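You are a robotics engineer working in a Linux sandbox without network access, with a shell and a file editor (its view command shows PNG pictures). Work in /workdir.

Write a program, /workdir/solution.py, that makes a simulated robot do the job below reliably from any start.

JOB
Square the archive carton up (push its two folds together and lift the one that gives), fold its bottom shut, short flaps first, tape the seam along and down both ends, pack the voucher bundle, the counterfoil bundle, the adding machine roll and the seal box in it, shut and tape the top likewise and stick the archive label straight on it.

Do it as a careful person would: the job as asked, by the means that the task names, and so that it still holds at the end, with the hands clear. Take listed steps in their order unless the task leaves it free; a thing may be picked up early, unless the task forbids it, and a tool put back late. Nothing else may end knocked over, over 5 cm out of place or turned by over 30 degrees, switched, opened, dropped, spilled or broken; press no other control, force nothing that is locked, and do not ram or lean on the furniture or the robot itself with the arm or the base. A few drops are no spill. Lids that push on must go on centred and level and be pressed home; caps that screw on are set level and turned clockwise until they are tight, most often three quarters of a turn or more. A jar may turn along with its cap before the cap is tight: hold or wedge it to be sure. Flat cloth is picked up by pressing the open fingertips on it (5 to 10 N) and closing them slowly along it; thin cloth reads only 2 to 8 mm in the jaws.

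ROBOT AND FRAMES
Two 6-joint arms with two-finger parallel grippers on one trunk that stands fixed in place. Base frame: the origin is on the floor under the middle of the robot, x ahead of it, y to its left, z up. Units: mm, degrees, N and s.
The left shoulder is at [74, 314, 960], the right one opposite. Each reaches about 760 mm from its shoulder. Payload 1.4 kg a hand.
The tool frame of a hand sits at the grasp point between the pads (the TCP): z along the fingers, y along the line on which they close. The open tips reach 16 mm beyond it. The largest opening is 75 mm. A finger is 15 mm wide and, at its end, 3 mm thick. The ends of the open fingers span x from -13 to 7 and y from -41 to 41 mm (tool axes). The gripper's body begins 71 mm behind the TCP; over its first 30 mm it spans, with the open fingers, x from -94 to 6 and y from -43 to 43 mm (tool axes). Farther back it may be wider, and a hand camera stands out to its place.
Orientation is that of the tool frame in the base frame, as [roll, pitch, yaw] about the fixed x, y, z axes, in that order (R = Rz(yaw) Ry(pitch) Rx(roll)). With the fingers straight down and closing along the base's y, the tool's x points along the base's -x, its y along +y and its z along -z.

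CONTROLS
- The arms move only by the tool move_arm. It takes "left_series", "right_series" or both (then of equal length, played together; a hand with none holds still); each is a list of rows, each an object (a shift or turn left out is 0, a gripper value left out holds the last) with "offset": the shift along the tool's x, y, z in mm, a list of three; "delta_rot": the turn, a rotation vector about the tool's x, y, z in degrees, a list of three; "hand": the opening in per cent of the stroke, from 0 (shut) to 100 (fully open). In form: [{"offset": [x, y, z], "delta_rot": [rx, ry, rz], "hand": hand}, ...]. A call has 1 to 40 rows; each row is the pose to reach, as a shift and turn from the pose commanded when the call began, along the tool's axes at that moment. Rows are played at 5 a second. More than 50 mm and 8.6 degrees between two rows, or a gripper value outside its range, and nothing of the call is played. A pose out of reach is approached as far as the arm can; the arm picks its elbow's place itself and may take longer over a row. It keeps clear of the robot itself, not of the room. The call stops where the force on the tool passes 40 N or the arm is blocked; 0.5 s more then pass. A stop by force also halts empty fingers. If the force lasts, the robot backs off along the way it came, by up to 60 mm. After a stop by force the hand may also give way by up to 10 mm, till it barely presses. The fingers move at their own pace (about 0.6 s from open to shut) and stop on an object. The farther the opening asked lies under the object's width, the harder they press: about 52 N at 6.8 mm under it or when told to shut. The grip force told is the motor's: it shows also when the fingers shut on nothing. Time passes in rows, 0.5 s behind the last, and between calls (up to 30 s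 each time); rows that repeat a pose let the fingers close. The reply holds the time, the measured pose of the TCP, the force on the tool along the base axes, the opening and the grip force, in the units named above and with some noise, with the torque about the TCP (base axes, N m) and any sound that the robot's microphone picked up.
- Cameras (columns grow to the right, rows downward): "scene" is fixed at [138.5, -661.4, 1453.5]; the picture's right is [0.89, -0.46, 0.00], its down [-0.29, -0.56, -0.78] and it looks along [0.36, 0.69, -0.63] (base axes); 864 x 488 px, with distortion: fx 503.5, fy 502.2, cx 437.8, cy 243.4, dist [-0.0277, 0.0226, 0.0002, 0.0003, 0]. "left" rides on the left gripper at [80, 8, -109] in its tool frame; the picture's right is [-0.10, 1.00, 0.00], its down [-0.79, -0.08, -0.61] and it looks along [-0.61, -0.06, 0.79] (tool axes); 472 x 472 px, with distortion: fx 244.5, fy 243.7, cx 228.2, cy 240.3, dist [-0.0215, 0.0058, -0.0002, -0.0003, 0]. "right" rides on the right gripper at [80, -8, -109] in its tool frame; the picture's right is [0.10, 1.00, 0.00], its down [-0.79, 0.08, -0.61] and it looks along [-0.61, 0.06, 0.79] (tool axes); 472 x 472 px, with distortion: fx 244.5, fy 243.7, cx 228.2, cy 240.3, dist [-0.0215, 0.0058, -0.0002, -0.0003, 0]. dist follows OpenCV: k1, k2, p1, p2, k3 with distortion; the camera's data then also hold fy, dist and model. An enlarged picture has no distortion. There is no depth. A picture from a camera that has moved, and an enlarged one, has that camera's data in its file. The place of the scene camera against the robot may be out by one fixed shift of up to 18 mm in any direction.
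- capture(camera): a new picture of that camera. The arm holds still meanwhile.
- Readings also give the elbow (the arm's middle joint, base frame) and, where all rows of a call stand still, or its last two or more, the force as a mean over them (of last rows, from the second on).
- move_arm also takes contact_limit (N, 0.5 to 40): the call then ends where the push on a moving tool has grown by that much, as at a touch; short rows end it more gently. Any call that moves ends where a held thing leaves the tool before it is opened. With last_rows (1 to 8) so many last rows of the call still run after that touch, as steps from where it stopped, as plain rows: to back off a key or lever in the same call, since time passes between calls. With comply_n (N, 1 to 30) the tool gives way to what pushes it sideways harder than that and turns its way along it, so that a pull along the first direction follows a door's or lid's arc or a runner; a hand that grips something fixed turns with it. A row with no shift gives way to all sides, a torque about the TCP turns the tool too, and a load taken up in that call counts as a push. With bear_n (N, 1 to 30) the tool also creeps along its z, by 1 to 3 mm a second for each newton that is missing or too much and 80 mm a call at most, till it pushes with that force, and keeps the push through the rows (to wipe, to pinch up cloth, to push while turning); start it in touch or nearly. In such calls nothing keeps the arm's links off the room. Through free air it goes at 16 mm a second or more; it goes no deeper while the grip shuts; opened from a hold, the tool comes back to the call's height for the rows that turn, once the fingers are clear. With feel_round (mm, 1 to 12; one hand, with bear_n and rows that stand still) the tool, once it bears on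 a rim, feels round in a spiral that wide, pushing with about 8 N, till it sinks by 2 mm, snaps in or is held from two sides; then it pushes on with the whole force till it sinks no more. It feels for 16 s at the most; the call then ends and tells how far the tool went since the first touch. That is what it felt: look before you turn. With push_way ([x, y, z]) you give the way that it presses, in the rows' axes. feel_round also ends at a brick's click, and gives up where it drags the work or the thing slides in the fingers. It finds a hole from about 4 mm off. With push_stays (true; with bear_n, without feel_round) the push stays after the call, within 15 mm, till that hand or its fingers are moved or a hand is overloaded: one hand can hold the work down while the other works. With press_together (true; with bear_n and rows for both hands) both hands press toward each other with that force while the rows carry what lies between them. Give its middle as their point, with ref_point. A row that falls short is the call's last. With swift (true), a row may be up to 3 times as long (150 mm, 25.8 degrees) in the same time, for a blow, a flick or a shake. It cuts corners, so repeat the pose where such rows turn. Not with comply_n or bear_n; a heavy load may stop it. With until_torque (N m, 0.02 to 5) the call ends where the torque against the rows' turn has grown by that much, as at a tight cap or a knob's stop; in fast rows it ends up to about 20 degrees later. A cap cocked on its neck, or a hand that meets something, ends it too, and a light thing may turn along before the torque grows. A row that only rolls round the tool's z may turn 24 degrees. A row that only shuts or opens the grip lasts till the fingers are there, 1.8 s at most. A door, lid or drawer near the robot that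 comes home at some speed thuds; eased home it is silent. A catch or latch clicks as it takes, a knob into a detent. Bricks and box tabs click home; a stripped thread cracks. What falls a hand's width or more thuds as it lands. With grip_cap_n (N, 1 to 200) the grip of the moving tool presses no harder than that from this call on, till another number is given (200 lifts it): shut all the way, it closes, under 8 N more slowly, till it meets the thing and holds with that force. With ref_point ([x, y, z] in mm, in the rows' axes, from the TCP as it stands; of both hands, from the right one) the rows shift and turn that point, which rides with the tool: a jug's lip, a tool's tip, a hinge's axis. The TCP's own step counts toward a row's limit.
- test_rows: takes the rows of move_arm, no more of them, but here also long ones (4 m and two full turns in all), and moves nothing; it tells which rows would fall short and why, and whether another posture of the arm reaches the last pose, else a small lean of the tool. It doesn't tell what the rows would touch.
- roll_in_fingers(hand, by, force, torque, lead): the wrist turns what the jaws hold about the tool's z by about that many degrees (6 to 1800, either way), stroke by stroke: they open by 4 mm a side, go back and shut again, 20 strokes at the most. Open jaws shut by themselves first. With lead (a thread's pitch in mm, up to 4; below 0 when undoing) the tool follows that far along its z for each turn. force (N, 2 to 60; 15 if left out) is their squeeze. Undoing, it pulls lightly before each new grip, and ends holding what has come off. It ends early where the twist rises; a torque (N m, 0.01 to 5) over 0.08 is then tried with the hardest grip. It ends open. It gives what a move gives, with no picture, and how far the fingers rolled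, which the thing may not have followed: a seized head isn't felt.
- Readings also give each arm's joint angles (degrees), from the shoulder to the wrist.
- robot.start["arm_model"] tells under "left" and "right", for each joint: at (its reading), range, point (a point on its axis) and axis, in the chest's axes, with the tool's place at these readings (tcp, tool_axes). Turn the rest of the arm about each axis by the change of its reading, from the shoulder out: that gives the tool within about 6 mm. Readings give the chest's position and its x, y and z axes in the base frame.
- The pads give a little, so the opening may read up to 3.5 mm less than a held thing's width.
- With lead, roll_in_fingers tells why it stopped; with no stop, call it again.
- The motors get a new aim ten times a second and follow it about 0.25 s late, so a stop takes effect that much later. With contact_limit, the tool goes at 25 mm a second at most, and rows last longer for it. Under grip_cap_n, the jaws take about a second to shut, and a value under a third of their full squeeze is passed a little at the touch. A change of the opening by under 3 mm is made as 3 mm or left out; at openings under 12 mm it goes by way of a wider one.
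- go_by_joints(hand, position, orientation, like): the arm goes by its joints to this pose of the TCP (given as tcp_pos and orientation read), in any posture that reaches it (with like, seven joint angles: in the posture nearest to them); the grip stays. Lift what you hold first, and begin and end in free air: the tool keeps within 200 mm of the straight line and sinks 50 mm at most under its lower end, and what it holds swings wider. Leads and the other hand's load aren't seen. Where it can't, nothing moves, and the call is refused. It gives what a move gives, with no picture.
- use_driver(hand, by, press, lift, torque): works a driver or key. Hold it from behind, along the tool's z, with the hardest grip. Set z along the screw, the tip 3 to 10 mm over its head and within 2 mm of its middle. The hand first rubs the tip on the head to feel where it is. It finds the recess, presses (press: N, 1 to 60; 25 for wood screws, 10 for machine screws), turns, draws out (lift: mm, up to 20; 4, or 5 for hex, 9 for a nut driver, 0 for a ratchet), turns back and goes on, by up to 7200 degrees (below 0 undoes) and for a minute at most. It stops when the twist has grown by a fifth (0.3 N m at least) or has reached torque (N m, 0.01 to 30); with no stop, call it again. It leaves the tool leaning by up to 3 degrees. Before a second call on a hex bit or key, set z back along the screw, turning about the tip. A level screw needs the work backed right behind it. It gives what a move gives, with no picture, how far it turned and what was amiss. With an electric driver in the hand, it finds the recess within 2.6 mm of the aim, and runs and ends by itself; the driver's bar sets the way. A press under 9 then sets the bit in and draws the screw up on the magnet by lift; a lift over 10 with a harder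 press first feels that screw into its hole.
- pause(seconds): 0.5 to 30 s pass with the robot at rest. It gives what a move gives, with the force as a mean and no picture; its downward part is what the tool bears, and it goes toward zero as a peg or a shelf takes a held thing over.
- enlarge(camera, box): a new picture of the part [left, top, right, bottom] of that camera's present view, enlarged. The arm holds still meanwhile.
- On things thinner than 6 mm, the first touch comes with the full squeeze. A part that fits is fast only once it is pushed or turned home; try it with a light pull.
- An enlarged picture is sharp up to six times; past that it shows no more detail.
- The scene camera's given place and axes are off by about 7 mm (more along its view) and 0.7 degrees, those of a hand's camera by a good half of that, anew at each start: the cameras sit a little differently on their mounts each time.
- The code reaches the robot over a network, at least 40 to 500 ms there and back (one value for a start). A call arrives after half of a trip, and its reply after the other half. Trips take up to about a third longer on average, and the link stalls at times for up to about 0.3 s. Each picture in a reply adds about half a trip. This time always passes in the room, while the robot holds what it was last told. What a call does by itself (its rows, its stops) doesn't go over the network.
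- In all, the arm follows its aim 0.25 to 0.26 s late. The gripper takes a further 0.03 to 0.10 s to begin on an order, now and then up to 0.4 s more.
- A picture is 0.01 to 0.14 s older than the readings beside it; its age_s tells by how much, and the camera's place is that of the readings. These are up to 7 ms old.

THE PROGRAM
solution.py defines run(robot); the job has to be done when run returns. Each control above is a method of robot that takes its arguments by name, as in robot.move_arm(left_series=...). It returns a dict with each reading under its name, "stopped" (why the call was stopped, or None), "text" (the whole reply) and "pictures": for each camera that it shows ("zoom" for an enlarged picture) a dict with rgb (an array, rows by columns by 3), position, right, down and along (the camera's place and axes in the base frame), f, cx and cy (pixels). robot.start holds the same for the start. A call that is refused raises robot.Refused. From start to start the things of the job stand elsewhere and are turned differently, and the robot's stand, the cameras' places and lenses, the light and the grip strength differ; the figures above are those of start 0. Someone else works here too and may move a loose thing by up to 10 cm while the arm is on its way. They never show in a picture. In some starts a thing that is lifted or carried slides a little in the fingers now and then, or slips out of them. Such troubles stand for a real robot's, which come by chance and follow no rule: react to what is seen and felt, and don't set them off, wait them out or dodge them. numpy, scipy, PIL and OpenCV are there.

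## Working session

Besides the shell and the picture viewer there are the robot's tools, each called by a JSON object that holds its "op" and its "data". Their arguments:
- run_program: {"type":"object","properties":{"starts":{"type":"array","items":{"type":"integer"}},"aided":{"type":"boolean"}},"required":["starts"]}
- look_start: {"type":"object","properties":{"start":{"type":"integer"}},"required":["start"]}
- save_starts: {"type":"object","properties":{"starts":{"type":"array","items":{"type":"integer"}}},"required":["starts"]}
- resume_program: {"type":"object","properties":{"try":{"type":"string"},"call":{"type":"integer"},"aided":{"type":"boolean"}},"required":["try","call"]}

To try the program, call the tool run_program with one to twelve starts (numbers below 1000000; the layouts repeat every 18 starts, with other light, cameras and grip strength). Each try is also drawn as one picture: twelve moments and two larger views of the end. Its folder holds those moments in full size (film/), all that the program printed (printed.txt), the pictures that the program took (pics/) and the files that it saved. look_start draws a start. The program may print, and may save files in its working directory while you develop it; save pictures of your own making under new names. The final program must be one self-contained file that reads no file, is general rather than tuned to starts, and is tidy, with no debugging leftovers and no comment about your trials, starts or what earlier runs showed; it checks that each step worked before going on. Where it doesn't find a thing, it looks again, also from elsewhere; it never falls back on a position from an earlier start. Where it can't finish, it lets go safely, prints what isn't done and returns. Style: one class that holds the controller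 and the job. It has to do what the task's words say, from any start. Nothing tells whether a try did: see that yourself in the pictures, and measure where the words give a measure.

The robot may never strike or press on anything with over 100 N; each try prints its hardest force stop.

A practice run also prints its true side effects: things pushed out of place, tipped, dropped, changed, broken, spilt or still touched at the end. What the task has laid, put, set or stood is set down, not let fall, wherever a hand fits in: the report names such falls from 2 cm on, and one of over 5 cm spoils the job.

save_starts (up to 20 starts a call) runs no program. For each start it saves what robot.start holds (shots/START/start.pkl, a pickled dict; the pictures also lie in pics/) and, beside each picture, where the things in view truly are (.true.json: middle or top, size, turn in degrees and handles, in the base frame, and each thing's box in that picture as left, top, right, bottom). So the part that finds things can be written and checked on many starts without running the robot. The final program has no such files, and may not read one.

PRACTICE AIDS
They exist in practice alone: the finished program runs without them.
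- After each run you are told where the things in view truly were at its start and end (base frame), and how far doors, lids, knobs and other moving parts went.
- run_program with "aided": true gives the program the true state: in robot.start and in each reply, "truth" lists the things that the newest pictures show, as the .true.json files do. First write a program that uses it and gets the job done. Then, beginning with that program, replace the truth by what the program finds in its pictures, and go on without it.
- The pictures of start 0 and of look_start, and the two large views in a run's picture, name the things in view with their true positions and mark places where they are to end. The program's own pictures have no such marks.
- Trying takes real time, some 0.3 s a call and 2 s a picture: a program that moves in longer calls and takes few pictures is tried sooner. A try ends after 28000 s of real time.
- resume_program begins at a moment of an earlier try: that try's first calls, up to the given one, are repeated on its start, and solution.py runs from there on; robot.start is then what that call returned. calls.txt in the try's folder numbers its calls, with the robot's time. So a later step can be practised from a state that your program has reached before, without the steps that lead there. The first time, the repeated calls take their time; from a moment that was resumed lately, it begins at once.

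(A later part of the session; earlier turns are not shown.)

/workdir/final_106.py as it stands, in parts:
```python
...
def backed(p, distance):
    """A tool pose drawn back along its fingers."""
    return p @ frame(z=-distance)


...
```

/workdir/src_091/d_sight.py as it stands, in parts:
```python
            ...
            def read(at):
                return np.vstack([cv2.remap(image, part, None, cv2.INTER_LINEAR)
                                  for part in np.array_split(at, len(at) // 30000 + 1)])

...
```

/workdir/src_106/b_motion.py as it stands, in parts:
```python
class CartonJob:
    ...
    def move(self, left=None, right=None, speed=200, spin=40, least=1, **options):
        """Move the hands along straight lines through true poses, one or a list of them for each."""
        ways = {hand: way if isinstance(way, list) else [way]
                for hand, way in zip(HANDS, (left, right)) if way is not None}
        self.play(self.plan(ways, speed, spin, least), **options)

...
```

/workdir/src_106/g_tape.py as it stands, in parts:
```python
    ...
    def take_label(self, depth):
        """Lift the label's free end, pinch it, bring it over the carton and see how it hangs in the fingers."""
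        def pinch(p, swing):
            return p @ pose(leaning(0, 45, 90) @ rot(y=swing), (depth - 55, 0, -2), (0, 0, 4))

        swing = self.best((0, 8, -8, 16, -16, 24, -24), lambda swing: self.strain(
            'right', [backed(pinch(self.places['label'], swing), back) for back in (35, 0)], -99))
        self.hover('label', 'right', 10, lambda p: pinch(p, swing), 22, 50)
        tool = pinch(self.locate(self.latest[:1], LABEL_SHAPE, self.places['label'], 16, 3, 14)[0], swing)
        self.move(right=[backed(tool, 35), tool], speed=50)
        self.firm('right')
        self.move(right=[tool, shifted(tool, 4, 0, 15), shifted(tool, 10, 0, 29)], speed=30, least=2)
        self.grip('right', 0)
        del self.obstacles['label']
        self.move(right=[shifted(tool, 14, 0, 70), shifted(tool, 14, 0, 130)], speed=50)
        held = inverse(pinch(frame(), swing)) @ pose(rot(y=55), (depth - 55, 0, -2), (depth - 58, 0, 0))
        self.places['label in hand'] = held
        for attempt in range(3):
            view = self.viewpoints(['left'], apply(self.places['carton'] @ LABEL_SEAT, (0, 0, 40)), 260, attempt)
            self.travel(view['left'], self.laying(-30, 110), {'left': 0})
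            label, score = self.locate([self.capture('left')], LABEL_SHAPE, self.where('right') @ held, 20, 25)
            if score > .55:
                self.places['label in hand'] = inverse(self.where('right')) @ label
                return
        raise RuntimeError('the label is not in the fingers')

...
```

```bash
cd /workdir; cp final_106.py solution.py; python - <<'E'
import re
p='/workdir/src/g_tape.py'; s=open(p).read()
a="        self.move(right=[backed(tool, 35), tool], speed=50)\n"
assert s.count(a)==1
s=s.replace(a,"        self.move(right=[backed(tool, back) for back in (35, 20)], speed=50)\n        self.move(right=tool, speed=15)\n")
open(p,'w').write(s)
E
tail -c 200 src/a_shapes.py | cat -A | tail -2; head -2 src/b_motion.py; tail -3 src/b_motion.py | cat -A; head -3 src/c_calibration.py | cat -A; sed -n 761,1130p final_106.py
```

```text
        seen &= ~(inside & ((1 - depth) * abs(sights @ normal) > 1.8))$
    return points[:len(edges)][seen[:len(edges)]], points[len(edges):][seen[len(edges):]]$
class CartonJob:
    """The controller of both arms, their eyes and the job. A step that goes wrong raises RuntimeError."""
                shots += self.enlarge(vec(740, -70, 880), 300) + self.enlarge(vec(470, -90, 770), 520)$
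        return shots$
$
$
    # ------------------------------------------------------------------ calibration$
$
            return cameras, leaflet @ nudge([*x[:2], 0, 0, 0, x[2]])

        def sights(cameras, rows):
            return [(cameras[k, :3, 3], np.einsum('nij,nj->ni', cameras[k, :3, :3], rays))
                    for k, rays in ((rows[:, c].astype(int), rows[:, c + 1:c + 4]) for c in (0, 4))]

        def errors(x):
            cameras, plane = unpack(x)
            (a, u), (b, v) = sights(cameras, on_leaflet)
            spots = a + u * ((plane[:3, 3] - a) @ plane[:3, 2] / (u @ plane[:3, 2]))[:, None]
            misses = (unit(spots - b) - v).ravel()
            (a, u), (b, v) = sights(cameras, on_desk)
            base = unit(b - a)
            spans = np.sqrt(1 - ((base * u).sum(1) ** 2 + (base * v).sum(1) ** 2) / 2)
            return 244 * np.r_[misses, (np.cross(u, v) * base).sum(1) / spans]

        sigma = np.r_[1, 5, 60, [1, 1, 1, 4, 4, 4] * len(shots)]
        x = 0 * sigma
        for scale in scales:
            x = least_squares(errors, x, 0 * x, sigma, scale, 2)[0]
        return unpack(x)

    def fit_arms(self, shots, cameras, leaflet):
        """Set the errors of the arms and cameras so that they explain these poses, up to their common frame."""
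        def regauged(p, x):
            middle = vec(400, 0, 1000)
            return shifted(nudge(x[:6]) @ pose(p[:3, :3], (p[:3, 3] - middle) * (1 + x[6] / 100)), *middle)

        def errors(x):
            for arm, values in zip(self.arms.values(), x[13:].reshape(2, 16)):
                arm.offsets, arm.base, arm.flex = values[:6], values[6:9], 1 + values[15]
                arm.mount = nudge(values[9:15])
            self.scene.mount = nudge(x[7:13])
            gaps = [inverse(self.camera_pose(shot)) @ regauged(camera, x) for shot, camera in zip(shots, cameras)]
            return np.ravel([[*rotvec(gap[:3, :3]) / .08, *gap[:3, 3] / (1.5 if shot.camera == 'scene' else .6)]
                             for shot, gap in zip(shots, gaps)])

        sigma = np.r_[[5] * 3, [50] * 3, 3, [.7] * 3, 10, 10, 15,
                      ([1, .6, .6, 2.5, 2.5, 2.5] + [7] * 3 + [.3] * 3 + [2.5, 2.5, 6, .15]) * 2]
        x = 0 * sigma
        for scale in (100, 8, 2):
            x, left = least_squares(errors, x, 0 * x, sigma, scale, 2)
        return regauged(leaflet, x), np.median(abs(left))

    def calibrate(self, shots):
        """Find how far the arms and the cameras truly are from their readings, from what the pictures share."""
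        leaflet, on_desk = LEAFLET, np.zeros((0, 8))
        for reach, scales in ((200, (30, 6, 1.5)), (15, (2, 1, .5))):
            on_leaflet = self.match(shots, leaflet @ frame(-420, -230), (840, 460), reach, True)
            if reach < 100:
                on_desk = self.match(shots, frame(230, -650, DESK + 25), (520, 1150), 70, False)
            cameras, leaflet = self.bundle(shots, leaflet, on_leaflet, on_desk, scales)
            matched = np.bincount(np.r_[on_leaflet, on_desk][:, [0, 4]].astype(int).ravel(), minlength=len(shots)) > 60
            leaflet, misfit = self.fit_arms(list(itertools.compress(shots, matched)), cameras[matched], leaflet)
            for shot in shots:
                self.place_picture(shot)
        if misfit > 1.5 or matched.sum() < 14:
            raise RuntimeError('the pictures do not agree with each other')
        self.learn_white(shots, leaflet)
        return leaflet

    def learn_white(self, shots, leaflet):
        """Take the leaflet's paper for white, for each camera."""
        for camera in (*HANDS, 'scene'):
            views = [(rectify(shot, shot.rgb, leaflet @ frame(-120, -100), (240, 200), 4),
                      rectify(shot, shot.free, leaflet @ frame(-120, -100), (240, 200), 4))
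                     for shot in shots if shot.camera == camera]
            whites = [np.percentile(rgb[free > 0], 75, axis=0) for rgb, free in views if free.mean() > .3]
            self.white[camera] = np.median(whites or [(200, 200, 200)], axis=0).astype(np.float32)

    # ------------------------------------------------------------------ finding things

    def likeness(self, shots, shape, p, moves, step):
        """How well the pictures show the shape at the pose p after each of these moves (x, y, z, yaw): 0 to 1."""
        turns, which = np.unique(moves[:, 3], return_inverse=True)
        turns = np.array([p[:3, :3] @ rot(z=yaw) for yaw in turns])
        centres = apply(p, moves[:, :3])
        size = np.ptp(corners(shape), axis=0).max()
        sums, counts = np.zeros((2, len(moves))), np.zeros((2, len(moves)))
        for shot in shots:
            blur = np.clip(.5 * step * shot.lens[0, 0] / np.linalg.norm(shot.pose[:3, 3] - p[:3, 3]), .6, 12)
            image = cv2.GaussianBlur(shot.rgb.astype(np.float32), (0, 0), blur) / self.white[shot.camera]
            image = np.dstack([image, shot.free.astype(np.float32)])

            def pixels(points):
                places = np.einsum('tij,nj->tni', turns, points)[which] + centres[:, None]
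                return project(shot, places).astype(np.float32)

            edges, spots = samples(shape, apply(inverse(p), shot.pose[:3, 3]), size / (8 if step > 2 else 20))
            if not len(edges) or not len(spots):
                continue
            at = pixels(edges[:, :3])
            across = (pixels(edges[:, :3] + edges[:, 3:]) - at)[..., ::-1] * np.float32([1, -1])
            across *= (.6 + blur) / (np.linalg.norm(across, axis=2, keepdims=True) + 1e-6)
            a, b, inside = (cv2.remap(image, where, None, cv2.INTER_LINEAR)
                            for where in (at + across, at - across, pixels(spots[:, :3])))
            contrast = np.linalg.norm((a - b)[..., :3], axis=2)
            tint = np.log(inside[..., :3] + .03) - np.log(spots[:, 3:] + .03)
            shade = tint.mean(2, keepdims=True)
            fit = np.exp(-(((tint - shade) / .17) ** 2).sum(2) - (shade[..., 0] / .9) ** 2)
            for i, (value, free) in enumerate(((contrast / (contrast + .15), a[..., 3] * b[..., 3]),
                                               (fit, inside[..., 3]))):
                sums[i] += (value * free).mean(1)
                counts[i] += free.mean(1)
        return (.65, .35) @ (sums / (counts + .15)) * np.clip(counts[0] / .45, 0, 1)

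    def locate(self, shots, shape, guess, reach=25, turn=10, lift=0):
        """The pose near the guess at which the pictures show the shape best, and how well they do."""
        radius = np.linalg.norm(corners(shape)[:, :2], axis=1).max()

        def search(p, step, *spans):
            grids = (np.linspace(-span, span, 2 * int(np.ceil(span / unit_step - .01)) + 1)
                     for span, unit_step in zip(spans, (step, step, step, np.degrees(1.5 * step / radius))))
            moves, found = np.array(list(itertools.product(*grids))), []
            scores = np.concatenate([self.likeness(shots, shape, p, part, step)
                                     for part in np.array_split(moves, len(moves) // 3000 + 1)])
            while scores.max() > -1 and len(found) < 4:
                best = moves[scores.argmax()]
                found.append((p @ frame(*best), scores.max()))
                scores[np.linalg.norm(moves[:, :2] - best[:2], axis=1) < 2.5 * step] = -1
            return found

        step = np.clip(reach / 8, 3, min(radius / 5, 13))
        found = search(guess, step, reach, reach, lift, turn)
        while step > .7:
            spans = step, step, step * (lift > 0), np.degrees(1.5 * step / radius) * (turn > 0)
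            step /= 2 if step < 5 else 2.5
            found = sorted((search(p, step, *spans)[0] for p, _ in found), key=lambda item: -item[1])
            found = found[:3 if step > 2.5 else 1]
        return found[0]

    def level(self, shots, height):
        """Shift the frame in which the arms and cameras were calibrated up by height."""
        for arm in self.arms.values():
            arm.base = arm.base + (0, 0, height)
        told = self.scene.shot.told
        self.scene.mount = inverse(told) @ shifted(told @ self.scene.mount, z=height)
        for shot in shots:
            self.place_picture(shot)

    def search(self, shots, options, turn):
        """Which of these (shape, pose) the pictures show, there or a hand's width off: (score, index, pose)."""
        found = []
        for index, (shape, guess) in enumerate(options):
            for reach, most, doubt in ((24, 12, 0), (120, 180, .03)):
                p, score = self.locate(shots, shape, guess, reach, min(turn, most))
                found.append((score - doubt, index, p))
        return max(found, key=lambda item: item[0])

    def hide_behind_carton(self, shots, place):
        """Do not use the scene camera's pixels where the carton stands in front of a place."""
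        centre, half = self.obstacles['carton']
        box = apply(centre, half * list(itertools.product((-1, 1), repeat=3)))
        for shot in shots:
            if shot.camera == 'scene' and np.diff(cdist([shot.pose[:3, 3]], [centre[:3, 3], place])) > 50:
                cv2.fillConvexPoly(shot.free, cv2.convexHull(project(shot, box).round().astype(np.int32)), 0)

    def viewpoints(self, hands, centre, distance, attempt):
        """Postures with room round them from which the hands' cameras see a place; others at each attempt."""
        postures, others = {}, None
        for hand in hands:
            options = (pose(leaning(-SIDE[hand] * (heading + (0, -22, 18)[attempt % 3]), lean), centre,
                            (15, 0, distance * part - 109))
                       for part in (1, .85, 1.15) for lean in (48, 38, 58, 28) for heading in (62, 45, 25, 80, 0))
            view = self.best(options, lambda p: self.strain(hand, [p], 25, 0, others), 3)
            postures[hand] = self.posture(hand, view)[0]
            others = self.balls(hand, postures[hand], 0)
        return postures

    def find(self, name, options, hands=HANDS, turn=25, shots=None):
        """Look for a thing, from several sides if need be; note where it is, and tell which (shape, pose) it has."""
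        guess, seen = options[0][1], []
        points = np.vstack([apply(p, corners(shape)) for shape, p in options])
        centre, radius = (points.min(0) + points.max(0)) / 2, np.linalg.norm(np.ptp(points, axis=0)) / 2
        self.add_obstacle(name, guess, apply(inverse(guess), points))
        for attempt in range(4):
            if attempt or not shots:
                distance = np.clip(2.1 * radius + 40 * attempt, 280, 400)
                postures = self.viewpoints(hands, centre, distance, attempt)
                if not self.attempt(self.travel, *map(postures.get, HANDS), SHUT):
                    continue
                shots = [self.capture(hand) for hand in hands] + self.enlarge(centre, radius + 120)
            if 'carton' in self.obstacles:
                self.hide_behind_carton(shots, centre)
            score, index, p = self.search(shots, options, turn)
            expected = any((apart(p, other) < (8, 5)).all() for other in [options[index][1], *seen])
            seen.append(p)
            if score + .06 * expected > {'carton': .32, 'label': .55}.get(name, .37):
                self.places[name], self.shapes[name], self.latest = p, options[index][0], shots
                self.add_obstacle(name, p, corners(self.shapes[name]))
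                return index
        raise RuntimeError(f'the {name} is not to be seen')

    def look_round(self):
        """Calibrate, find all things of the job and choose the place of work between them."""
        shots = self.survey()
        leaflet = self.calibrate(shots)
        shots = [shots[i] for i in (0, 1, 2, 3, 4, 5, 6, 7, 10, 11, -2, -1)]
        label = self.locate(shots, LABEL_SHAPE, frame(405, -375, 834), 190, 10)[0]
        label = self.locate(shots, LABEL_SHAPE, label, 12, 4, 18)[0]
        self.level(shots, 840 - label[2, 3])
        leaflet = self.locate(shots, LEAFLET_SHAPE, shifted(leaflet, z=840 - label[2, 3]), 200, 3)[0]
        self.add_obstacle('leaflet', leaflet, ((-210, -160, -20), (210, 151, 0)))
        self.add_obstacle('desk', frame(), ((250, -1000, 600), (1200, 1000, DESK)))
        self.find('label', [(LABEL_SHAPE, shifted(label, z=840 - label[2, 3]))], ['right'], 10, shots)
        feeder = self.places['feeder'] = shifted(self.places['label'], z=DESK - 840)
        self.add_obstacle('feeder', feeder, ((-33, -60, 0), (86, 60, 87)))
        self.add_obstacle('tape board', feeder, ((-58, -235, 0), (222, 95, 12)))
        self.add_obstacle('tape sign', feeder, ((212, -235, 0), (222, 95, 28)))
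        self.find('gun', [(GUN_SHAPE, feeder @ frame(97, -213, 41, -90))], ['right'], 15, shots)
        for name, good in GOODS.items():
            turn = 0 if good[0][0] == good[0][1] else 90
            guess = self.locate(shots, good_shape(*good), frame(510, 270, BOARD), 200, turn)[0]
            self.find(name, [(good_shape(*good), guess)], ['left'], turn, shots)
        voucher, counterfoil = (self.places[name][:3, 3] for name in list(GOODS)[:2])
        board = pose(facing((0, 0, 1), voucher - counterfoil), (voucher + counterfoil) / 2)
        self.add_obstacle('goods board', board, ((-142, -80, -12), (142, 80, 0)))
        self.find('carton', [(FLAT_SHAPE, frame(455, 40, DESK))], HANDS, 35, shots)

        right = feeder[1, 3] + 95
        left = apply(board, [(x, y, 0) for x in (-140, 140) for y in (-80, 80)])[:, 1].min()
        near, far = feeder[0, 3] - 88, apply(leaflet, (0, -151, 0))[0]
        y = right + 288 + np.clip((left - right - 460) / 3, 0, 20)
        self.places['flat'] = frame(min(480 - .3 * max(y, 0), far - 130), y, DESK)
        self.places['work'] = frame(np.clip(440, near + 112, far - 150), np.clip(-30, right + 144, left - 146))

    # ------------------------------------------------------------------ squaring and turning the carton

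    def find_carton(self, guess=None, shape=None):
        self.find('carton', [(shape or self.shapes['carton'], self.places['carton'] if guess is None else guess)])

    def attempt(self, action, *arguments):
        """Do an action, and tell whether it went through; if not, let go."""
        try:
            action(*arguments)
            return True
        except (RuntimeError, self.robot.Refused) as trouble:
            print(f'Trouble: {trouble}')
            self.let_go()
            return False

    def persist(self, action, *arguments):
        """Try an action till it goes through, four times at most."""
        if not any(self.attempt(action, *arguments) for _ in range(3)):
            action(*arguments)

    def let_go(self):
        """Stop pushing, open the fingers unless they carry something, and draw back and up from what they touch."""
        busy = [hand for hand, arm in self.arms.items()
                if arm.push.any() or arm.load.name or self.clearance(self.balls(hand, arm.q)) < 15]
        for hand in busy:
            arm = self.arms[hand]
            with suppress(RuntimeError, self.robot.Refused):
                self.move(**{hand: self.where(hand)}, push=FREE, least=3)
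                if arm.opening > 1 and not arm.load.name:
                    self.grip(hand, arm.opening + 12)
                away = shifted(backed(self.where(hand), 25), z=25)
                self.move(**{hand: [away, shifted(away, -10, 0, 40)]}, speed=80)

    def change(self, action, shape, height, place='carton'):
        """Repeat an action till the carton is seen to have this shape, with its middle at this height."""
        for _ in range(3):
            self.attempt(action)
            p = shifted(self.places[place], z=height - self.places[place][2, 3])
            if self.find('carton', [(shape, p), (self.shapes['carton'], self.places['carton'])]) == 0:
                return
        raise RuntimeError('the carton does not take its shape')

    def approach(self, ways, opening=SHUT, speed=60):
        """Travel to the first pose of each hand's way to the carton, then follow the rest of it."""
        self.travel(opening=opening, **{hand: way[0] for hand, way in ways.items()})
        self.move(**{hand: way[1:] for hand, way in ways.items()}, speed=speed)

    def press(self, push, **options):
        """Stay, and let the hands' pushes grow or fade."""
        self.move(**{hand: self.goal(hand) for hand in push}, push=push, **{'least': 3, **options})

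    def lift_off(self, hand, height):
        """End the hand's push and rise, without dragging what it has pressed on."""
        self.move(**{hand: shifted(self.goal(hand), z=height)}, push=FREE, least=4)

    def slide_flat(self):
        """Slide the flat carton under two fingertips to where both of its folds can be reached."""
        start, end = self.places['carton'], self.places['flat']
        fingers = {'left': pose(leaning(-30, 20), (0, 60, 11), TIP), 'right': pose(leaning(30, 20), (0, -200, 14), TIP)}
        self.approach(both(lambda hand: [shifted(start @ fingers[hand], z=up) for up in (45, 0)]))
        self.press(both(lambda hand: (0, 0, -5)))
        shifts = both(lambda hand: ((end - start) @ fingers[hand])[:3, 3])
        self.move(**both(lambda hand: [blend(start, end, t) @ fingers[hand] for t in (.25, .5, .75, 1)]), speed=50,
                  push=both(lambda hand: 2 * shifts[hand] / (np.linalg.norm(shifts[hand]) + 5) + (0, 0, -5)))
        for _ in range(2):
            for hand in HANDS:
                self.firm(hand, vec(0, 0, 1))
            self.press(both(lambda hand: self.arms[hand].push))
        self.press(FREE)
        self.move(**both(lambda hand: shifted(end @ fingers[hand], z=50)), speed=100)
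        self.find_carton(end)

    def push_folds(self):
        """Squeeze the two folds, lift the right one, and bend the walls past square so that they spring back to it."""
        for _ in range(3):
            if (abs(self.places['carton'] - self.places['flat'])[:2, [0, 3]] > ((1, 18), (.07, 7))).any():
                self.slide_flat()
        flat = self.places['carton']
        axes = flat[:3, :3]

        def left(y, z):
            return flat @ pose(rot(x=-29) @ facing((.1, 0, -1), (-1, 0, 0)), (0, y, z), (3, 3, 15))

        def right(y, z, roll=0., lean=2., outward=.15, height=12.):
            return flat @ pose(rot(x=-lean) @ facing((outward, 0, -1), (-cos(roll), -sin(roll), 0)), (0, y, z),
                               (-(2 + height) * sin(roll), (3 + .29 * height) * cos(roll), 14 - height))

        def arc(angle):
            return right(-106 - 153 * cos(angle), 6 + 153 * sin(angle), np.interp(angle, (35, 70), (0, 85)),
                         np.interp(angle, (60, 85, 110, 150), (2, 14, 14, 0)), .15 + angle / 400,
                         np.interp(angle, (14, 45, 90), (11, 16, 20)))

        self.approach({'left': [left(126, z) for z in (70, 20, -2)], 'right': [right(-274, z) for z in (80, 30, 11)]})
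        self.press({'left': (0, 0, -3), 'right': (0, 0, -1)})
        self.move(left(108, -2), right(-256, 11), speed=25, hold=2)
        self.move(left(111, -2), right(-259, 11), least=3, push={'left': axes @ (0, -5, -3), 'right': axes @ (0, 5, 0)})
        self.move(right=right(-256, 50), speed=25)
        for force in (14, 20, 26):
            self.press({'left': axes @ (0, -force, -5), 'right': axes @ (0, force, -2)}, least=4)
        for first, last, across, down in ((14, 25, 14, 4), (25, 40, 9, 4), (40, 70, 6, 8), (70, 88, 3.5, 14)):
            self.move(self.goal('left'), [arc(angle) for angle in np.linspace(first, last, 4)[1:]], speed=70,
                      push={'left': axes @ (0, -.6 * across, -1), 'right': axes @ (0, across, -down)})
        for _ in range(2):
            self.firm('right', vec(0, 0, 1))
            self.move(right=arc(90), least=2)
        self.move([left(130, 12), left(150, 70), left(290, 200)], push=FREE)
        for first, last, across, down in ((90, 100, 1, 13), (100, 115, 0, 7), (115, 132, 0, 6)):
            self.move(right=[arc(angle) for angle in np.linspace(first, last, 4)[1:]], speed=70,
                      push={'right': axes @ (0, across, -down)})
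        self.call('pause', seconds=6)
        self.move(right=[arc(115), arc(100), shifted(arc(90), 0, -30, 30)], speed=80, push=FREE)

    def square_up(self):
        self.find_carton()
        self.change(self.push_folds, lying(tube_shape()), LYING)

    def upend(self, height):
        """Lift the lying carton by its upper flap and stand it on its far end, at the place of work."""
        carton, work, length = self.places['carton'], self.places['work'], height - DESK + 105

        def way(hand, side, slant):
            def pinch(place, tilt, yaw=0.):
                along, aside = vec(cos(tilt), 0, -sin(tilt)), vec(0, SIDE[hand], 0)
                return pose(rot(z=yaw) @ facing(cos(slant) * along - sin(slant) * aside, aside), place)

            def arc(tilt, up):
                return apply(work, (151 * sin(tilt) - length * cos(tilt) - 76, side,
                                    DESK + length * sin(tilt) + 151 * cos(tilt) + up))

            start, yaw = apply(carton, (-105, side, 80)), yaw_of(carton)
            lifted = [pinch([*(start + (arc(70, 0) - start) * part)[:2], arc(tilt, 22)[2]], tilt, yaw * (1 - part))
                      for tilt, part in ((12, 0), (30, .25), (50, .6), (70, 1))]
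            lowered = [pinch(arc(tilt, up), min(tilt, 85)) for tilt, up in ((78, 0), (84, -2), (90, -2))]
            before = backed(pinch(start, 12, yaw), 45)
            return [shifted(before, z=70), before, pinch(start, 12, yaw)] + lifted + lowered

        del self.obstacles['carton']
        options = [(hand, SIDE[hand] * side, slant) for side in (40, 70, 0) for hand in HANDS for slant in (30, 15, 45)]
        hand, side, slant = self.best(options, lambda option: self.strain(option[0], way(*option), 10, 34))
        poses = way(hand, side, slant)
        self.add_obstacle('carton', carton, ((-121, -115, -77), (height - DESK, 115, 79)))
        self.approach({hand: poses[:3]}, {hand: 34})
        if self.grip(hand, 0) < .8:
            raise RuntimeError('the fingers missed the flap')
```

```bash
cd /workdir; printf '\n\n' >> src/a_shapes.py; python - <<'E'
p='/workdir/src/c_calibration.py'; s=open(p).read(); open(p,'w').write(s.lstrip('\n'))
E
bash dev/build.sh; cp dev/job.py solution.py; diff final_106.py solution.py; python -c "import ast;ast.parse(open('solution.py').read())"; awk 'length>120' solution.py | wc -l; python - <<'E'
import re
s=open('/workdir/solution.py').read()
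print([s[:m.start()].count('\n') for m in re.finditer(r'\n\n\n    ',s)], [s[:m.start()].count('\n') for m in re.finditer(r'[^\n]\n(def |class |    def (?!__))',s)])
E
rm -rf src_109; cp -r src src_109
```

```text
295a296,297
> 
> 
717d718
< 
1579c1580,1581
<         self.move(right=[backed(tool, 35), tool], speed=50)
---
>         self.move(right=[backed(tool, back) for back in (35, 20)], speed=50)
>         self.move(right=tool, speed=15)
0
[] [313, 406, 720, 756]
```

{"op": "run_program", "data": {"starts": [208,209,210,211,212,213,214,215,216,217,218,222]}}

```text
start 208: the program ran to its end; ended at 862 s after 461 calls; force stops 0; side effects: none; picture: runs/109_start208/film.png
truly, at the start (base frame, mm): archive carton middle [453.0, 31.0, 752.0], turned -98.0 degrees; voucher bundle middle [382.0, 305.0, 776.0], turned -89.0 degrees; archive carton inside top [413.0, 37.0, 828.0], turned -98.0 degrees; counterfoil bundle middle [580.0, 308.0, 774.0], turned -89.0 degrees; adding machine roll middle [480.0, 350.0, 781.0], turned -89.0 degrees; seal box middle [482.0, 262.0, 777.0], turned -89.0 degrees; archive label middle [394.0, -400.0, 837.0], turned -90.0 degrees; archive carton back bottom flap middle [348.0, -105.0, 761.0], turned to 0.0 degrees (shut 90.0, open 0.0); archive carton right bottom flap middle [346.0, -141.0, 754.0], turned to -0.0 degrees (shut 90.0, open 0.0); archive carton front bottom flap middle [370.0, 43.0, 752.0], turned to 0.0 degrees (shut 90.0, open 0.0); archive carton left bottom flap middle [379.0, 77.0, 758.0], turned to 0.0 degrees (shut 90.0, open 0.0); archive carton back wall middle [431.0, -117.0, 761.0], turned to 178.0 degrees (shut 90.0, open 0.0); archive carton right wall middle [425.0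, -152.0, 754.0], turned to 2.0 degrees (shut 90.0, open 0.0); archive carton left wall middle [458.0, 66.0, 758.0], turned to 2.0 degrees (shut 90.0, open 0.0); archive carton back top flap middle [514.0, -130.0, 761.0], turned to 0.0 degrees (shut 90.0, open 0.0); archive carton right top flap middle [505.0, -164.0, 754.0], turned to -0.0 degrees (shut 90.0, open 0.0)
truly, at the end (base frame, mm): archive carton middle [530.0, -35.0, 797.0], turned -92.0 degrees; archive label middle [486.0, -34.0, 846.0], turned -3.0 degrees; label feeder middle [421.0, -400.0, 799.0], turned -89.0 degrees; goods board middle [484.0, 306.0, 764.0], turned -89.0 degrees; tape board middle [477.0, -470.0, 764.0], turned -90.0 degrees; red tape gun middle [540.0, -471.0, 791.0], turned -91.0 degrees; archive carton right wall middle [449.0, -147.0, 797.0], turned to 87.4 degrees (shut 90.0, open 0.0); archive carton right top flap middle [449.0, -109.0, 839.0], turned to 90.0 degrees (shut 90.0, open 0.0); archive carton right bottom flap middle [449.0, -109.0, 755.0], turned to 89.7 degrees (shut 90.0, open 0.0); archive carton left wall middle [457.0, 77.0, 797.0], turned to 87.4 degrees (shut 90.0, open 0.0); archive carton back top flap middle [414.0, -37.0, 843.0], turned to 90.2 degrees (shut 90.0, open 0.0); archive carton back wall middle [376.0, -35.0, 797.0], turned to 92.6 degrees (shut 90.0, open 0.0); archive carton left top flap middle [457.0, 38.0, 839.0], turned to 89.9 degrees (shut 90.0, open 0.0); archive carton front top flap middle [492.0, -34.0, 843.0], turned to 90.3 degrees (shut 90.0, open 0.0)
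truly, parts that move: archive carton back bottom flap turns from 90 (shut) to 0 (open) degrees: 0 at the start, -7.6 to 90.3 on the way, 90 at the end; archive carton right bottom flap turns from 90 (shut) to 0 (open) degrees: -0 at the start, -0 to 161.9 on the way, 89.7 at the end; archive carton front bottom flap turns from 90 (shut) to 0 (open) degrees: 0 at the start, -0.7 to 90.4 on the way, 90 at the end; archive carton left bottom flap turns from 90 (shut) to 0 (open) degrees: 0 at the start, 0 to 161.9 on the way, 89.7 at the end; archive carton back wall turns from 90 (shut) to 0 (open) degrees: 178 at the start, 45 to 178 on the way, 92.6 at the end; archive carton right wall turns from 90 (shut) to 0 (open) degrees: 2 at the start, 2 to 135 on the way, 87.4 at the end; archive carton left wall turns from 90 (shut) to 0 (open) degrees: 2 at the start, 2 to 135 on the way, 87.4 at the end; archive carton back top flap turns from 90 (shut) to 0 (open) degrees: 0 at the start, -0.1 to 90.3 on the way, 90.2 at the end

start 209: the program ran to its end; ended at 870 s after 462 calls; force stops 0; side effects: none; picture: runs/109_start209/film.png
truly, at the start (base frame, mm): archive carton middle [474.0, 48.0, 752.0], turned -84.0 degrees; voucher bundle middle [412.0, 263.0, 776.0], turned -82.0 degrees; archive carton inside top [435.0, 44.0, 828.0], turned -84.0 degrees; counterfoil bundle middle [608.0, 289.0, 774.0], turned -82.0 degrees; adding machine roll middle [504.0, 320.0, 781.0], turned -82.0 degrees; seal box middle [516.0, 233.0, 777.0], turned -82.0 degrees; archive label middle [394.0, -375.0, 837.0], turned -90.0 degrees; label feeder middle [420.0, -375.0, 799.0], turned -90.0 degrees; tape board middle [477.0, -445.0, 764.0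], turned -90.0 degrees; red tape gun middle [541.0, -446.0, 791.0], turned -90.0 degrees; archive carton right bottom flap middle [415.0, -144.0, 754.0], turned to -0.0 degrees (shut 90.0, open 0.0); archive carton back bottom flap middle [407.0, -110.0, 761.0], turned to 0.0 degrees (shut 90.0, open 0.0); goods board middle [513.0, 277.0, 764.0], turned -82.0 degrees; archive carton back wall middle [490.0, -101.0, 761.0], turned to 178.0 degrees (shut 90.0, open 0.0)
truly, at the end (base frame, mm): archive carton middle [523.0, -31.0, 797.0], turned -92.0 degrees; archive label middle [482.0, -30.0, 845.0], turned -1.0 degrees; label feeder middle [421.0, -375.0, 799.0], turned -90.0 degrees; tape board middle [477.0, -445.0, 764.0], turned -90.0 degrees; red tape gun middle [545.0, -443.0, 791.0], turned -89.0 degrees; goods board middle [513.0, 277.0, 764.0], turned -82.0 degrees; archive carton right wall middle [442.0, -143.0, 797.0], turned to 87.5 degrees (shut 90.0, open 0.0); archive carton right top flap middle [442.0, -105.0, 839.0], turned to 89.9 degrees (shut 90.0, open 0.0); archive carton left wall middle [449.0, 80.0, 797.0], turned to 87.5 degrees (shut 90.0, open 0.0); archive carton back top flap middle [407.0, -34.0, 843.0], turned to 90.2 degrees (shut 90.0, open 0.0); archive carton left top flap middle [450.0, 42.0, 839.0], turned to 89.9 degrees (shut 90.0, open 0.0); archive carton back wall middle [369.0, -33.0, 797.0], turned to 92.5 degrees (shut 90.0, open 0.0); archive carton front top flap middle [484.0, -30.0, 843.0], turned to 90.3 degrees (shut 90.0, open 0.0)
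truly, parts that move: archive carton right bottom flap turns from 90 (shut) to 0 (open) degrees: -0 at the start, -0 to 160.8 on the way, 89.7 at the end; archive carton back bottom flap turns from 90 (shut) to 0 (open) degrees: 0 at the start, -7.1 to 90.3 on the way, 90 at the end; archive carton back wall turns from 90 (shut) to 0 (open) degrees: 178 at the start, 45 to 178 on the way, 92.5 at the end; archive carton left bottom flap turns from 90 (shut) to 0 (open) degrees: 0 at the start, 0 to 162.5 on the way, 89.7 at the end; archive carton front bottom flap turns from 90 (shut) to 0 (open) degrees: 0 at the start, 0 to 90.4 on the way, 90 at the end; archive carton left wall turns from 90 (shut) to 0 (open) degrees: 2 at the start, 2 to 135 on the way, 87.5 at the end; archive carton left top flap turns from 90 (shut) to 0 (open) degrees: 0 at the start, 0 to 103.3 on the way, 89.9 at the end; archive carton right wall turns from 90 (shut) to 0 (open) degrees: 2 at the start, 2 to 91.3 on the way, 87.5 at the end

start 210: the program ran to its end; ended at 883 s after 483 calls; force stops 0; side effects: none; picture: runs/109_start210/film.png
truly, at the start (base frame, mm): archive carton middle [480.0, -10.0, 752.0], turned -90.0 degrees; voucher bundle middle [424.0, 220.0, 776.0], turned -89.0 degrees; archive carton inside top [440.0, -10.0, 828.0], turned -90.0 degrees; counterfoil bundle middle [622.0, 222.0, 774.0], turned -89.0 degrees; adding machine roll middle [523.0, 265.0, 781.0], turned -89.0 degrees; seal box middle [523.0, 177.0, 777.0], turned -89.0 degrees; archive label middle [413.0, -400.0, 837.0], turned -90.0 degrees; archive carton back bottom flap middle [396.0, -160.0, 761.0], turned to 0.0 degrees (shut 90.0, open 0.0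); archive carton right bottom flap middle [400.0, -195.0, 754.0], turned to -0.0 degrees (shut 90.0, open 0.0); archive carton front bottom flap middle [396.0, -10.0, 752.0], turned to 0.0 degrees (shut 90.0, open 0.0); archive carton back wall middle [480.0, -160.0, 761.0], turned to 178.0 degrees (shut 90.0, open 0.0); archive carton left bottom flap middle [400.0, 25.0, 758.0], turned to 0.0 degrees (shut 90.0, open 0.0); archive carton right wall middle [480.0, -195.0, 754.0], turned to 2.0 degrees (shut 90.0, open 0.0); archive carton left wall middle [480.0, 25.0, 758.0], turned to 2.0 degrees (shut 90.0, open 0.0); archive carton back top flap middle [564.0, -160.0, 761.0], turned to 0.0 degrees (shut 90.0, open 0.0); archive carton right top flap middle [560.0, -195.0, 754.0], turned to -0.0 degrees (shut 90.0, open 0.0)
truly, at the end (base frame, mm): archive carton middle [522.0, -37.0, 797.0], turned -93.0 degrees; archive label middle [480.0, -31.0, 845.0], turned -2.0 degrees; label feeder middle [439.0, -400.0, 799.0], turned -90.0 degrees; tape board middle [495.0, -470.0, 764.0], turned -90.0 degrees; archive carton right wall middle [439.0, -147.0, 797.0], turned to 87.4 degrees (shut 90.0, open 0.0); red tape gun middle [556.0, -476.0, 791.0], turned -90.0 degrees; archive carton right top flap middle [440.0, -109.0, 839.0], turned to 90.0 degrees (shut 90.0, open 0.0); goods board middle [526.0, 221.0, 764.0], turned -89.0 degrees; archive carton right bottom flap middle [440.0, -109.0, 755.0], turned to 89.7 degrees (shut 90.0, open 0.0); archive carton left wall middle [451.0, 76.0, 797.0], turned to 87.4 degrees (shut 90.0, open 0.0); archive carton back top flap middle [406.0, -37.0, 843.0], turned to 90.2 degrees (shut 90.0, open 0.0); archive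 carton left top flap middle [451.0, 38.0, 839.0], turned to 90.0 degrees (shut 90.0, open 0.0); archive carton back wall middle [368.0, -35.0, 797.0], turned to 92.6 degrees (shut 90.0, open 0.0); archive carton front top flap middle [484.0, -35.0, 843.0], turned to 90.3 degrees (shut 90.0, open 0.0)
truly, parts that move: archive carton back bottom flap turns from 90 (shut) to 0 (open) degrees: 0 at the start, -6.8 to 90.4 on the way, 90 at the end; archive carton right bottom flap turns from 90 (shut) to 0 (open) degrees: -0 at the start, -0 to 164 on the way, 89.7 at the end; archive carton front bottom flap turns from 90 (shut) to 0 (open) degrees: 0 at the start, 0 to 90.5 on the way, 90 at the end; archive carton back wall turns from 90 (shut) to 0 (open) degrees: 178 at the start, 45 to 178 on the way, 92.6 at the end; archive carton left bottom flap turns from 90 (shut) to 0 (open) degrees: 0 at the start, 0 to 165.5 on the way, 89.7 at the end; archive carton right wall turns from 90 (shut) to 0 (open) degrees: 2 at the start, 2 to 135 on the way, 87.4 at the end; archive carton left wall turns from 90 (shut) to 0 (open) degrees: 2 at the start, 2 to 135 on the way, 87.4 at the end; archive carton back top flap turns from 90 (shut) to 0 (open) degrees: 0 at the start, 0 to 90.3 on the way, 90.2 at the end
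Trouble: stopped in row 4 (left hand): the held thing left the tool; the commanded pose is now the measured one

start 211: the program ran to its end; ended at 805 s after 463 calls; force stops 0; side effects: none; picture: runs/109_start211/film.png
truly, at the start (base frame, mm): archive carton middle [393.0, -46.0, 752.0], turned -77.0 degrees; voucher bundle middle [373.0, 224.0, 776.0], turned -99.0 degrees; archive carton inside top [354.0, -55.0, 828.0], turned -77.0 degrees; counterfoil bundle middle [568.0, 192.0, 774.0], turned -99.0 degrees; adding machine roll middle [477.0, 251.0, 781.0], turned -99.0 degrees; seal box middle [463.0, 165.0, 777.0], turned -99.0 degrees; archive label middle [359.0, -476.0, 837.0], turned -92.0 degrees; archive carton front bottom flap middle [311.0, -65.0, 752.0], turned to 0.0 degrees (shut 90.0, open 0.0); archive carton back bottom flap middle [343.0, -211.0, 761.0], turned to 0.0 degrees (shut 90.0, open 0.0); archive carton left bottom flap middle [307.0, -30.0, 758.0], turned to 0.0 degrees (shut 90.0, open 0.0); archive carton back wall middle [425.0, -193.0, 761.0], turned to 178.0 degrees (shut 90.0, open 0.0); archive carton right bottom flap middle [355.0, -244.0, 754.0], turned to -0.0 degrees (shut 90.0, open 0.0); archive carton left wall middle [385.0, -12.0, 758.0], turned to 2.0 degrees (shut 90.0, open 0.0); archive carton right wall middle [433.0, -227.0, 754.0], turned to 2.0 degrees (shut 90.0, open 0.0); archive carton front top flap middle [475.0, -28.0, 752.0], turned to 0.0 degrees (shut 90.0, open 0.0); archive carton back top flap middle [507.0, -175.0, 761.0], turned to 0.0 degrees (shut 90.0, open 0.0)
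truly, at the end (base frame, mm): archive carton middle [522.0, -36.0, 797.0], turned -89.0 degrees; archive label middle [481.0, -38.0, 845.0], turned 2.0 degrees; label feeder middle [385.0, -477.0, 799.0], turned -92.0 degrees; tape board middle [439.0, -548.0, 764.0], turned -92.0 degrees; goods board middle [473.0, 207.0, 764.0], turned -99.0 degrees; archive carton right wall middle [447.0, -152.0, 797.0], turned to 87.4 degrees (shut 90.0, open 0.0); archive carton right top flap middle [445.0, -114.0, 839.0], turned to 89.9 degrees (shut 90.0, open 0.0); red tape gun middle [502.0, -557.0, 791.0], turned -94.0 degrees; archive carton right bottom flap middle [445.0, -114.0, 755.0], turned to 89.7 degrees (shut 90.0, open 0.0); archive carton left wall middle [443.0, 71.0, 797.0], turned to 87.4 degrees (shut 90.0, open 0.0); archive carton back top flap middle [407.0, -44.0, 843.0], turned to 90.2 degrees (shut 90.0, open 0.0); archive carton back wall middle [369.0, -45.0, 797.0], turned to 92.6 degrees (shut 90.0, open 0.0); archive carton left top flap middle [446.0, 33.0, 839.0], turned to 89.8 degrees (shut 90.0, open 0.0); archive carton front top flap middle [484.0, -37.0, 843.0], turned to 90.1 degrees (shut 90.0, open 0.0); stationery drawer middle [414.0, -100.0, 637.0], slid to 0.0 (shut 0.0, open 270.0); carton leaflet middle [712.0, -155.0, 883.0], turned -93.0 degrees
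truly, parts that move: archive carton front bottom flap turns from 90 (shut) to 0 (open) degrees: 0 at the start, -1.8 to 90.4 on the way, 90 at the end; archive carton back bottom flap turns from 90 (shut) to 0 (open) degrees: 0 at the start, -6.6 to 90.3 on the way, 90 at the end; archive carton left bottom flap turns from 90 (shut) to 0 (open) degrees: 0 at the start, 0 to 164.4 on the way, 89.7 at the end; archive carton back wall turns from 90 (shut) to 0 (open) degrees: 178 at the start, 45.1 to 178 on the way, 92.6 at the end; archive carton right bottom flap turns from 90 (shut) to 0 (open) degrees: -0 at the start, -0 to 158.1 on the way, 89.7 at the end; archive carton left wall turns from 90 (shut) to 0 (open) degrees: 2 at the start, 2 to 134.9 on the way, 87.4 at the end; archive carton right wall turns from 90 (shut) to 0 (open) degrees: 2 at the start, 2 to 134.9 on the way, 87.4 at the end; archive carton front top flap turns from 90 (shut) to 0 (open) degrees: 0 at the start, -6.7 to 90.3 on the way, 90.1 at the end

start 212: the program ran to its end; ended at 813 s after 464 calls; force stops 0; side effects: none; picture: runs/109_start212/film.png
truly, at the start (base frame, mm): archive carton middle [392.0, -55.0, 752.0], turned -88.0 degrees; voucher bundle middle [399.0, 183.0, 776.0], turned -90.0 degrees; archive carton inside top [352.0, -56.0, 828.0], turned -88.0 degrees; counterfoil bundle middle [597.0, 183.0, 774.0], turned -90.0 degrees; adding machine roll middle [497.0, 227.0, 781.0], turned -90.0 degrees; seal box middle [498.0, 139.0, 777.0], turned -90.0 degrees; archive label middle [346.0, -442.0, 837.0], turned -90.0 degrees; archive carton back bottom flap middle [314.0, -208.0, 761.0], turned to 0.0 degrees (shut 90.0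, open 0.0); archive carton front bottom flap middle [308.0, -58.0, 752.0], turned to 0.0 degrees (shut 90.0, open 0.0); archive carton left bottom flap middle [310.0, -23.0, 758.0], turned to 0.0 degrees (shut 90.0, open 0.0); archive carton back wall middle [398.0, -204.0, 761.0], turned to 178.0 degrees (shut 90.0, open 0.0); archive carton right bottom flap middle [320.0, -243.0, 754.0], turned to -0.0 degrees (shut 90.0, open 0.0); archive carton left wall middle [390.0, -20.0, 758.0], turned to 2.0 degrees (shut 90.0, open 0.0); archive carton right wall middle [400.0, -240.0, 754.0], turned to 2.0 degrees (shut 90.0, open 0.0); archive carton back top flap middle [482.0, -201.0, 761.0], turned to 0.0 degrees (shut 90.0, open 0.0); archive carton front top flap middle [475.0, -51.0, 752.0], turned to 0.0 degrees (shut 90.0, open 0.0)
truly, at the end (base frame, mm): archive carton middle [520.0, -45.0, 797.0], turned -92.0 degrees; archive label middle [476.0, -47.0, 845.0], turned -1.0 degrees; label feeder middle [372.0, -442.0, 799.0], turned -90.0 degrees; tape board middle [428.0, -512.0, 764.0], turned -90.0 degrees; red tape gun middle [487.0, -518.0, 791.0], turned -92.0 degrees; archive carton right wall middle [440.0, -158.0, 797.0], turned to 87.4 degrees (shut 90.0, open 0.0); archive carton right top flap middle [440.0, -120.0, 839.0], turned to 90.0 degrees (shut 90.0, open 0.0); goods board middle [501.0, 183.0, 764.0], turned -90.0 degrees; archive carton right bottom flap middle [440.0, -120.0, 755.0], turned to 89.7 degrees (shut 90.0, open 0.0); archive carton back top flap middle [405.0, -49.0, 843.0], turned to 90.2 degrees (shut 90.0, open 0.0); archive carton left wall middle [446.0, 65.0, 797.0], turned to 87.4 degrees (shut 90.0, open 0.0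); archive carton back wall middle [366.0, -47.0, 797.0], turned to 92.6 degrees (shut 90.0, open 0.0); archive carton front top flap middle [482.0, -44.0, 843.0], turned to 90.1 degrees (shut 90.0, open 0.0); archive carton left top flap middle [447.0, 27.0, 839.0], turned to 89.9 degrees (shut 90.0, open 0.0); archive carton back bottom flap middle [405.0, -49.0, 752.0], turned to 90.0 degrees (shut 90.0, open 0.0); archive carton left bottom flap middle [447.0, 27.0, 755.0], turned to 89.7 degrees (shut 90.0, open 0.0)
truly, parts that move: archive carton back bottom flap turns from 90 (shut) to 0 (open) degrees: 0 at the start, -6.7 to 90.3 on the way, 90 at the end; archive carton front bottom flap turns from 90 (shut) to 0 (open) degrees: 0 at the start, -2.1 to 90.4 on the way, 90 at the end; archive carton left bottom flap turns from 90 (shut) to 0 (open) degrees: 0 at the start, 0 to 163.2 on the way, 89.7 at the end; archive carton back wall turns from 90 (shut) to 0 (open) degrees: 178 at the start, 45 to 178 on the way, 92.6 at the end; archive carton right bottom flap turns from 90 (shut) to 0 (open) degrees: -0 at the start, -0 to 160.2 on the way, 89.7 at the end; archive carton left wall turns from 90 (shut) to 0 (open) degrees: 2 at the start, 2 to 135 on the way, 87.4 at the end; archive carton right wall turns from 90 (shut) to 0 (open) degrees: 2 at the start, 2 to 135 on the way, 87.4 at the end; archive carton back top flap turns from 90 (shut) to 0 (open) degrees: 0 at the start, 0 to 90.3 on the way, 90.2 at the end

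start 213: the program ran to its end; ended at 971 s after 484 calls; force stops 0; side effects: none; picture: runs/109_start213/film.png
truly, at the start (base frame, mm): archive carton middle [500.0, 95.0, 752.0], turned -71.0 degrees; voucher bundle middle [468.0, 327.0, 776.0], turned -93.0 degrees; archive carton inside top [462.0, 82.0, 828.0], turned -71.0 degrees; counterfoil bundle middle [666.0, 316.0, 774.0], turned -93.0 degrees; adding machine roll middle [570.0, 365.0, 781.0], turned -93.0 degrees; seal box middle [565.0, 277.0, 777.0], turned -93.0 degrees; archive label middle [443.0, -292.0, 837.0], turned -90.0 degrees; archive carton back bottom flap middle [469.0, -74.0, 761.0], turned to 0.0 degrees (shut 90.0, open 0.0); archive carton front bottom flap middle [421.0, 67.0, 752.0], turned to 0.0 degrees (shut 90.0, open 0.0); archive carton left bottom flap middle [413.0, 102.0, 758.0], turned to 0.0 degrees (shut 90.0, open 0.0); archive carton right bottom flap middle [484.0, -106.0, 754.0], turned to -0.0 degrees (shut 90.0, open 0.0); archive carton back wall middle [549.0, -47.0, 761.0], turned to 178.0 degrees (shut 90.0, open 0.0); label feeder middle [469.0, -292.0, 799.0], turned -90.0 degrees; archive carton left wall middle [488.0, 128.0, 758.0], turned to 2.0 degrees (shut 90.0, open 0.0); archive carton back top flap middle [628.0, -20.0, 761.0], turned to 0.0 degrees (shut 90.0, open 0.0); archive carton front top flap middle [579.0, 122.0, 752.0], turned to 0.0 degrees (shut 90.0, open 0.0)
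truly, at the end (base frame, mm): archive carton middle [550.0, -39.0, 797.0], turned -92.0 degrees; archive label middle [509.0, -38.0, 846.0], turned -1.0 degrees; label feeder middle [469.0, -292.0, 799.0], turned -91.0 degrees; tape board middle [525.0, -362.0, 764.0], turned -90.0 degrees; red tape gun middle [585.0, -363.0, 791.0], turned -90.0 degrees; archive carton right wall middle [470.0, -152.0, 797.0], turned to 87.4 degrees (shut 90.0, open 0.0); goods board middle [570.0, 321.0, 764.0], turned -93.0 degrees; archive carton right top flap middle [470.0, -114.0, 837.0], turned to 92.7 degrees (shut 90.0, open 0.0); archive carton back top flap middle [435.0, -42.0, 843.0], turned to 90.2 degrees (shut 90.0, open 0.0); archive carton left wall middle [477.0, 72.0, 797.0], turned to 87.4 degrees (shut 90.0, open 0.0); archive carton back wall middle [397.0, -41.0, 797.0], turned to 92.6 degrees (shut 90.0, open 0.0); archive carton left top flap middle [477.0, 34.0, 839.0], turned to 89.9 degrees (shut 90.0, open 0.0); archive carton front top flap middle [512.0, -38.0, 843.0], turned to 90.1 degrees (shut 90.0, open 0.0); archive carton back bottom flap middle [435.0, -42.0, 752.0], turned to 90.0 degrees (shut 90.0, open 0.0)
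truly, parts that move: archive carton back bottom flap turns from 90 (shut) to 0 (open) degrees: 0 at the start, -7.6 to 90.5 on the way, 90 at the end; archive carton front bottom flap turns from 90 (shut) to 0 (open) degrees: 0 at the start, 0 to 90.5 on the way, 90 at the end; archive carton left bottom flap turns from 90 (shut) to 0 (open) degrees: 0 at the start, 0 to 163.6 on the way, 89.7 at the end; archive carton right bottom flap turns from 90 (shut) to 0 (open) degrees: -0 at the start, -0 to 162.9 on the way, 89.7 at the end; archive carton back wall turns from 90 (shut) to 0 (open) degrees: 178 at the start, 45 to 178 on the way, 92.6 at the end; archive carton left wall turns from 90 (shut) to 0 (open) degrees: 2 at the start, 2 to 135 on the way, 87.4 at the end; archive carton back top flap turns from 90 (shut) to 0 (open) degrees: 0 at the start, -0.9 to 90.4 on the way, 90.2 at the end; archive carton front top flap turns from 90 (shut) to 0 (open) degrees: 0 at the start, -5.1 to 90.3 on the way, 90.1 at the end

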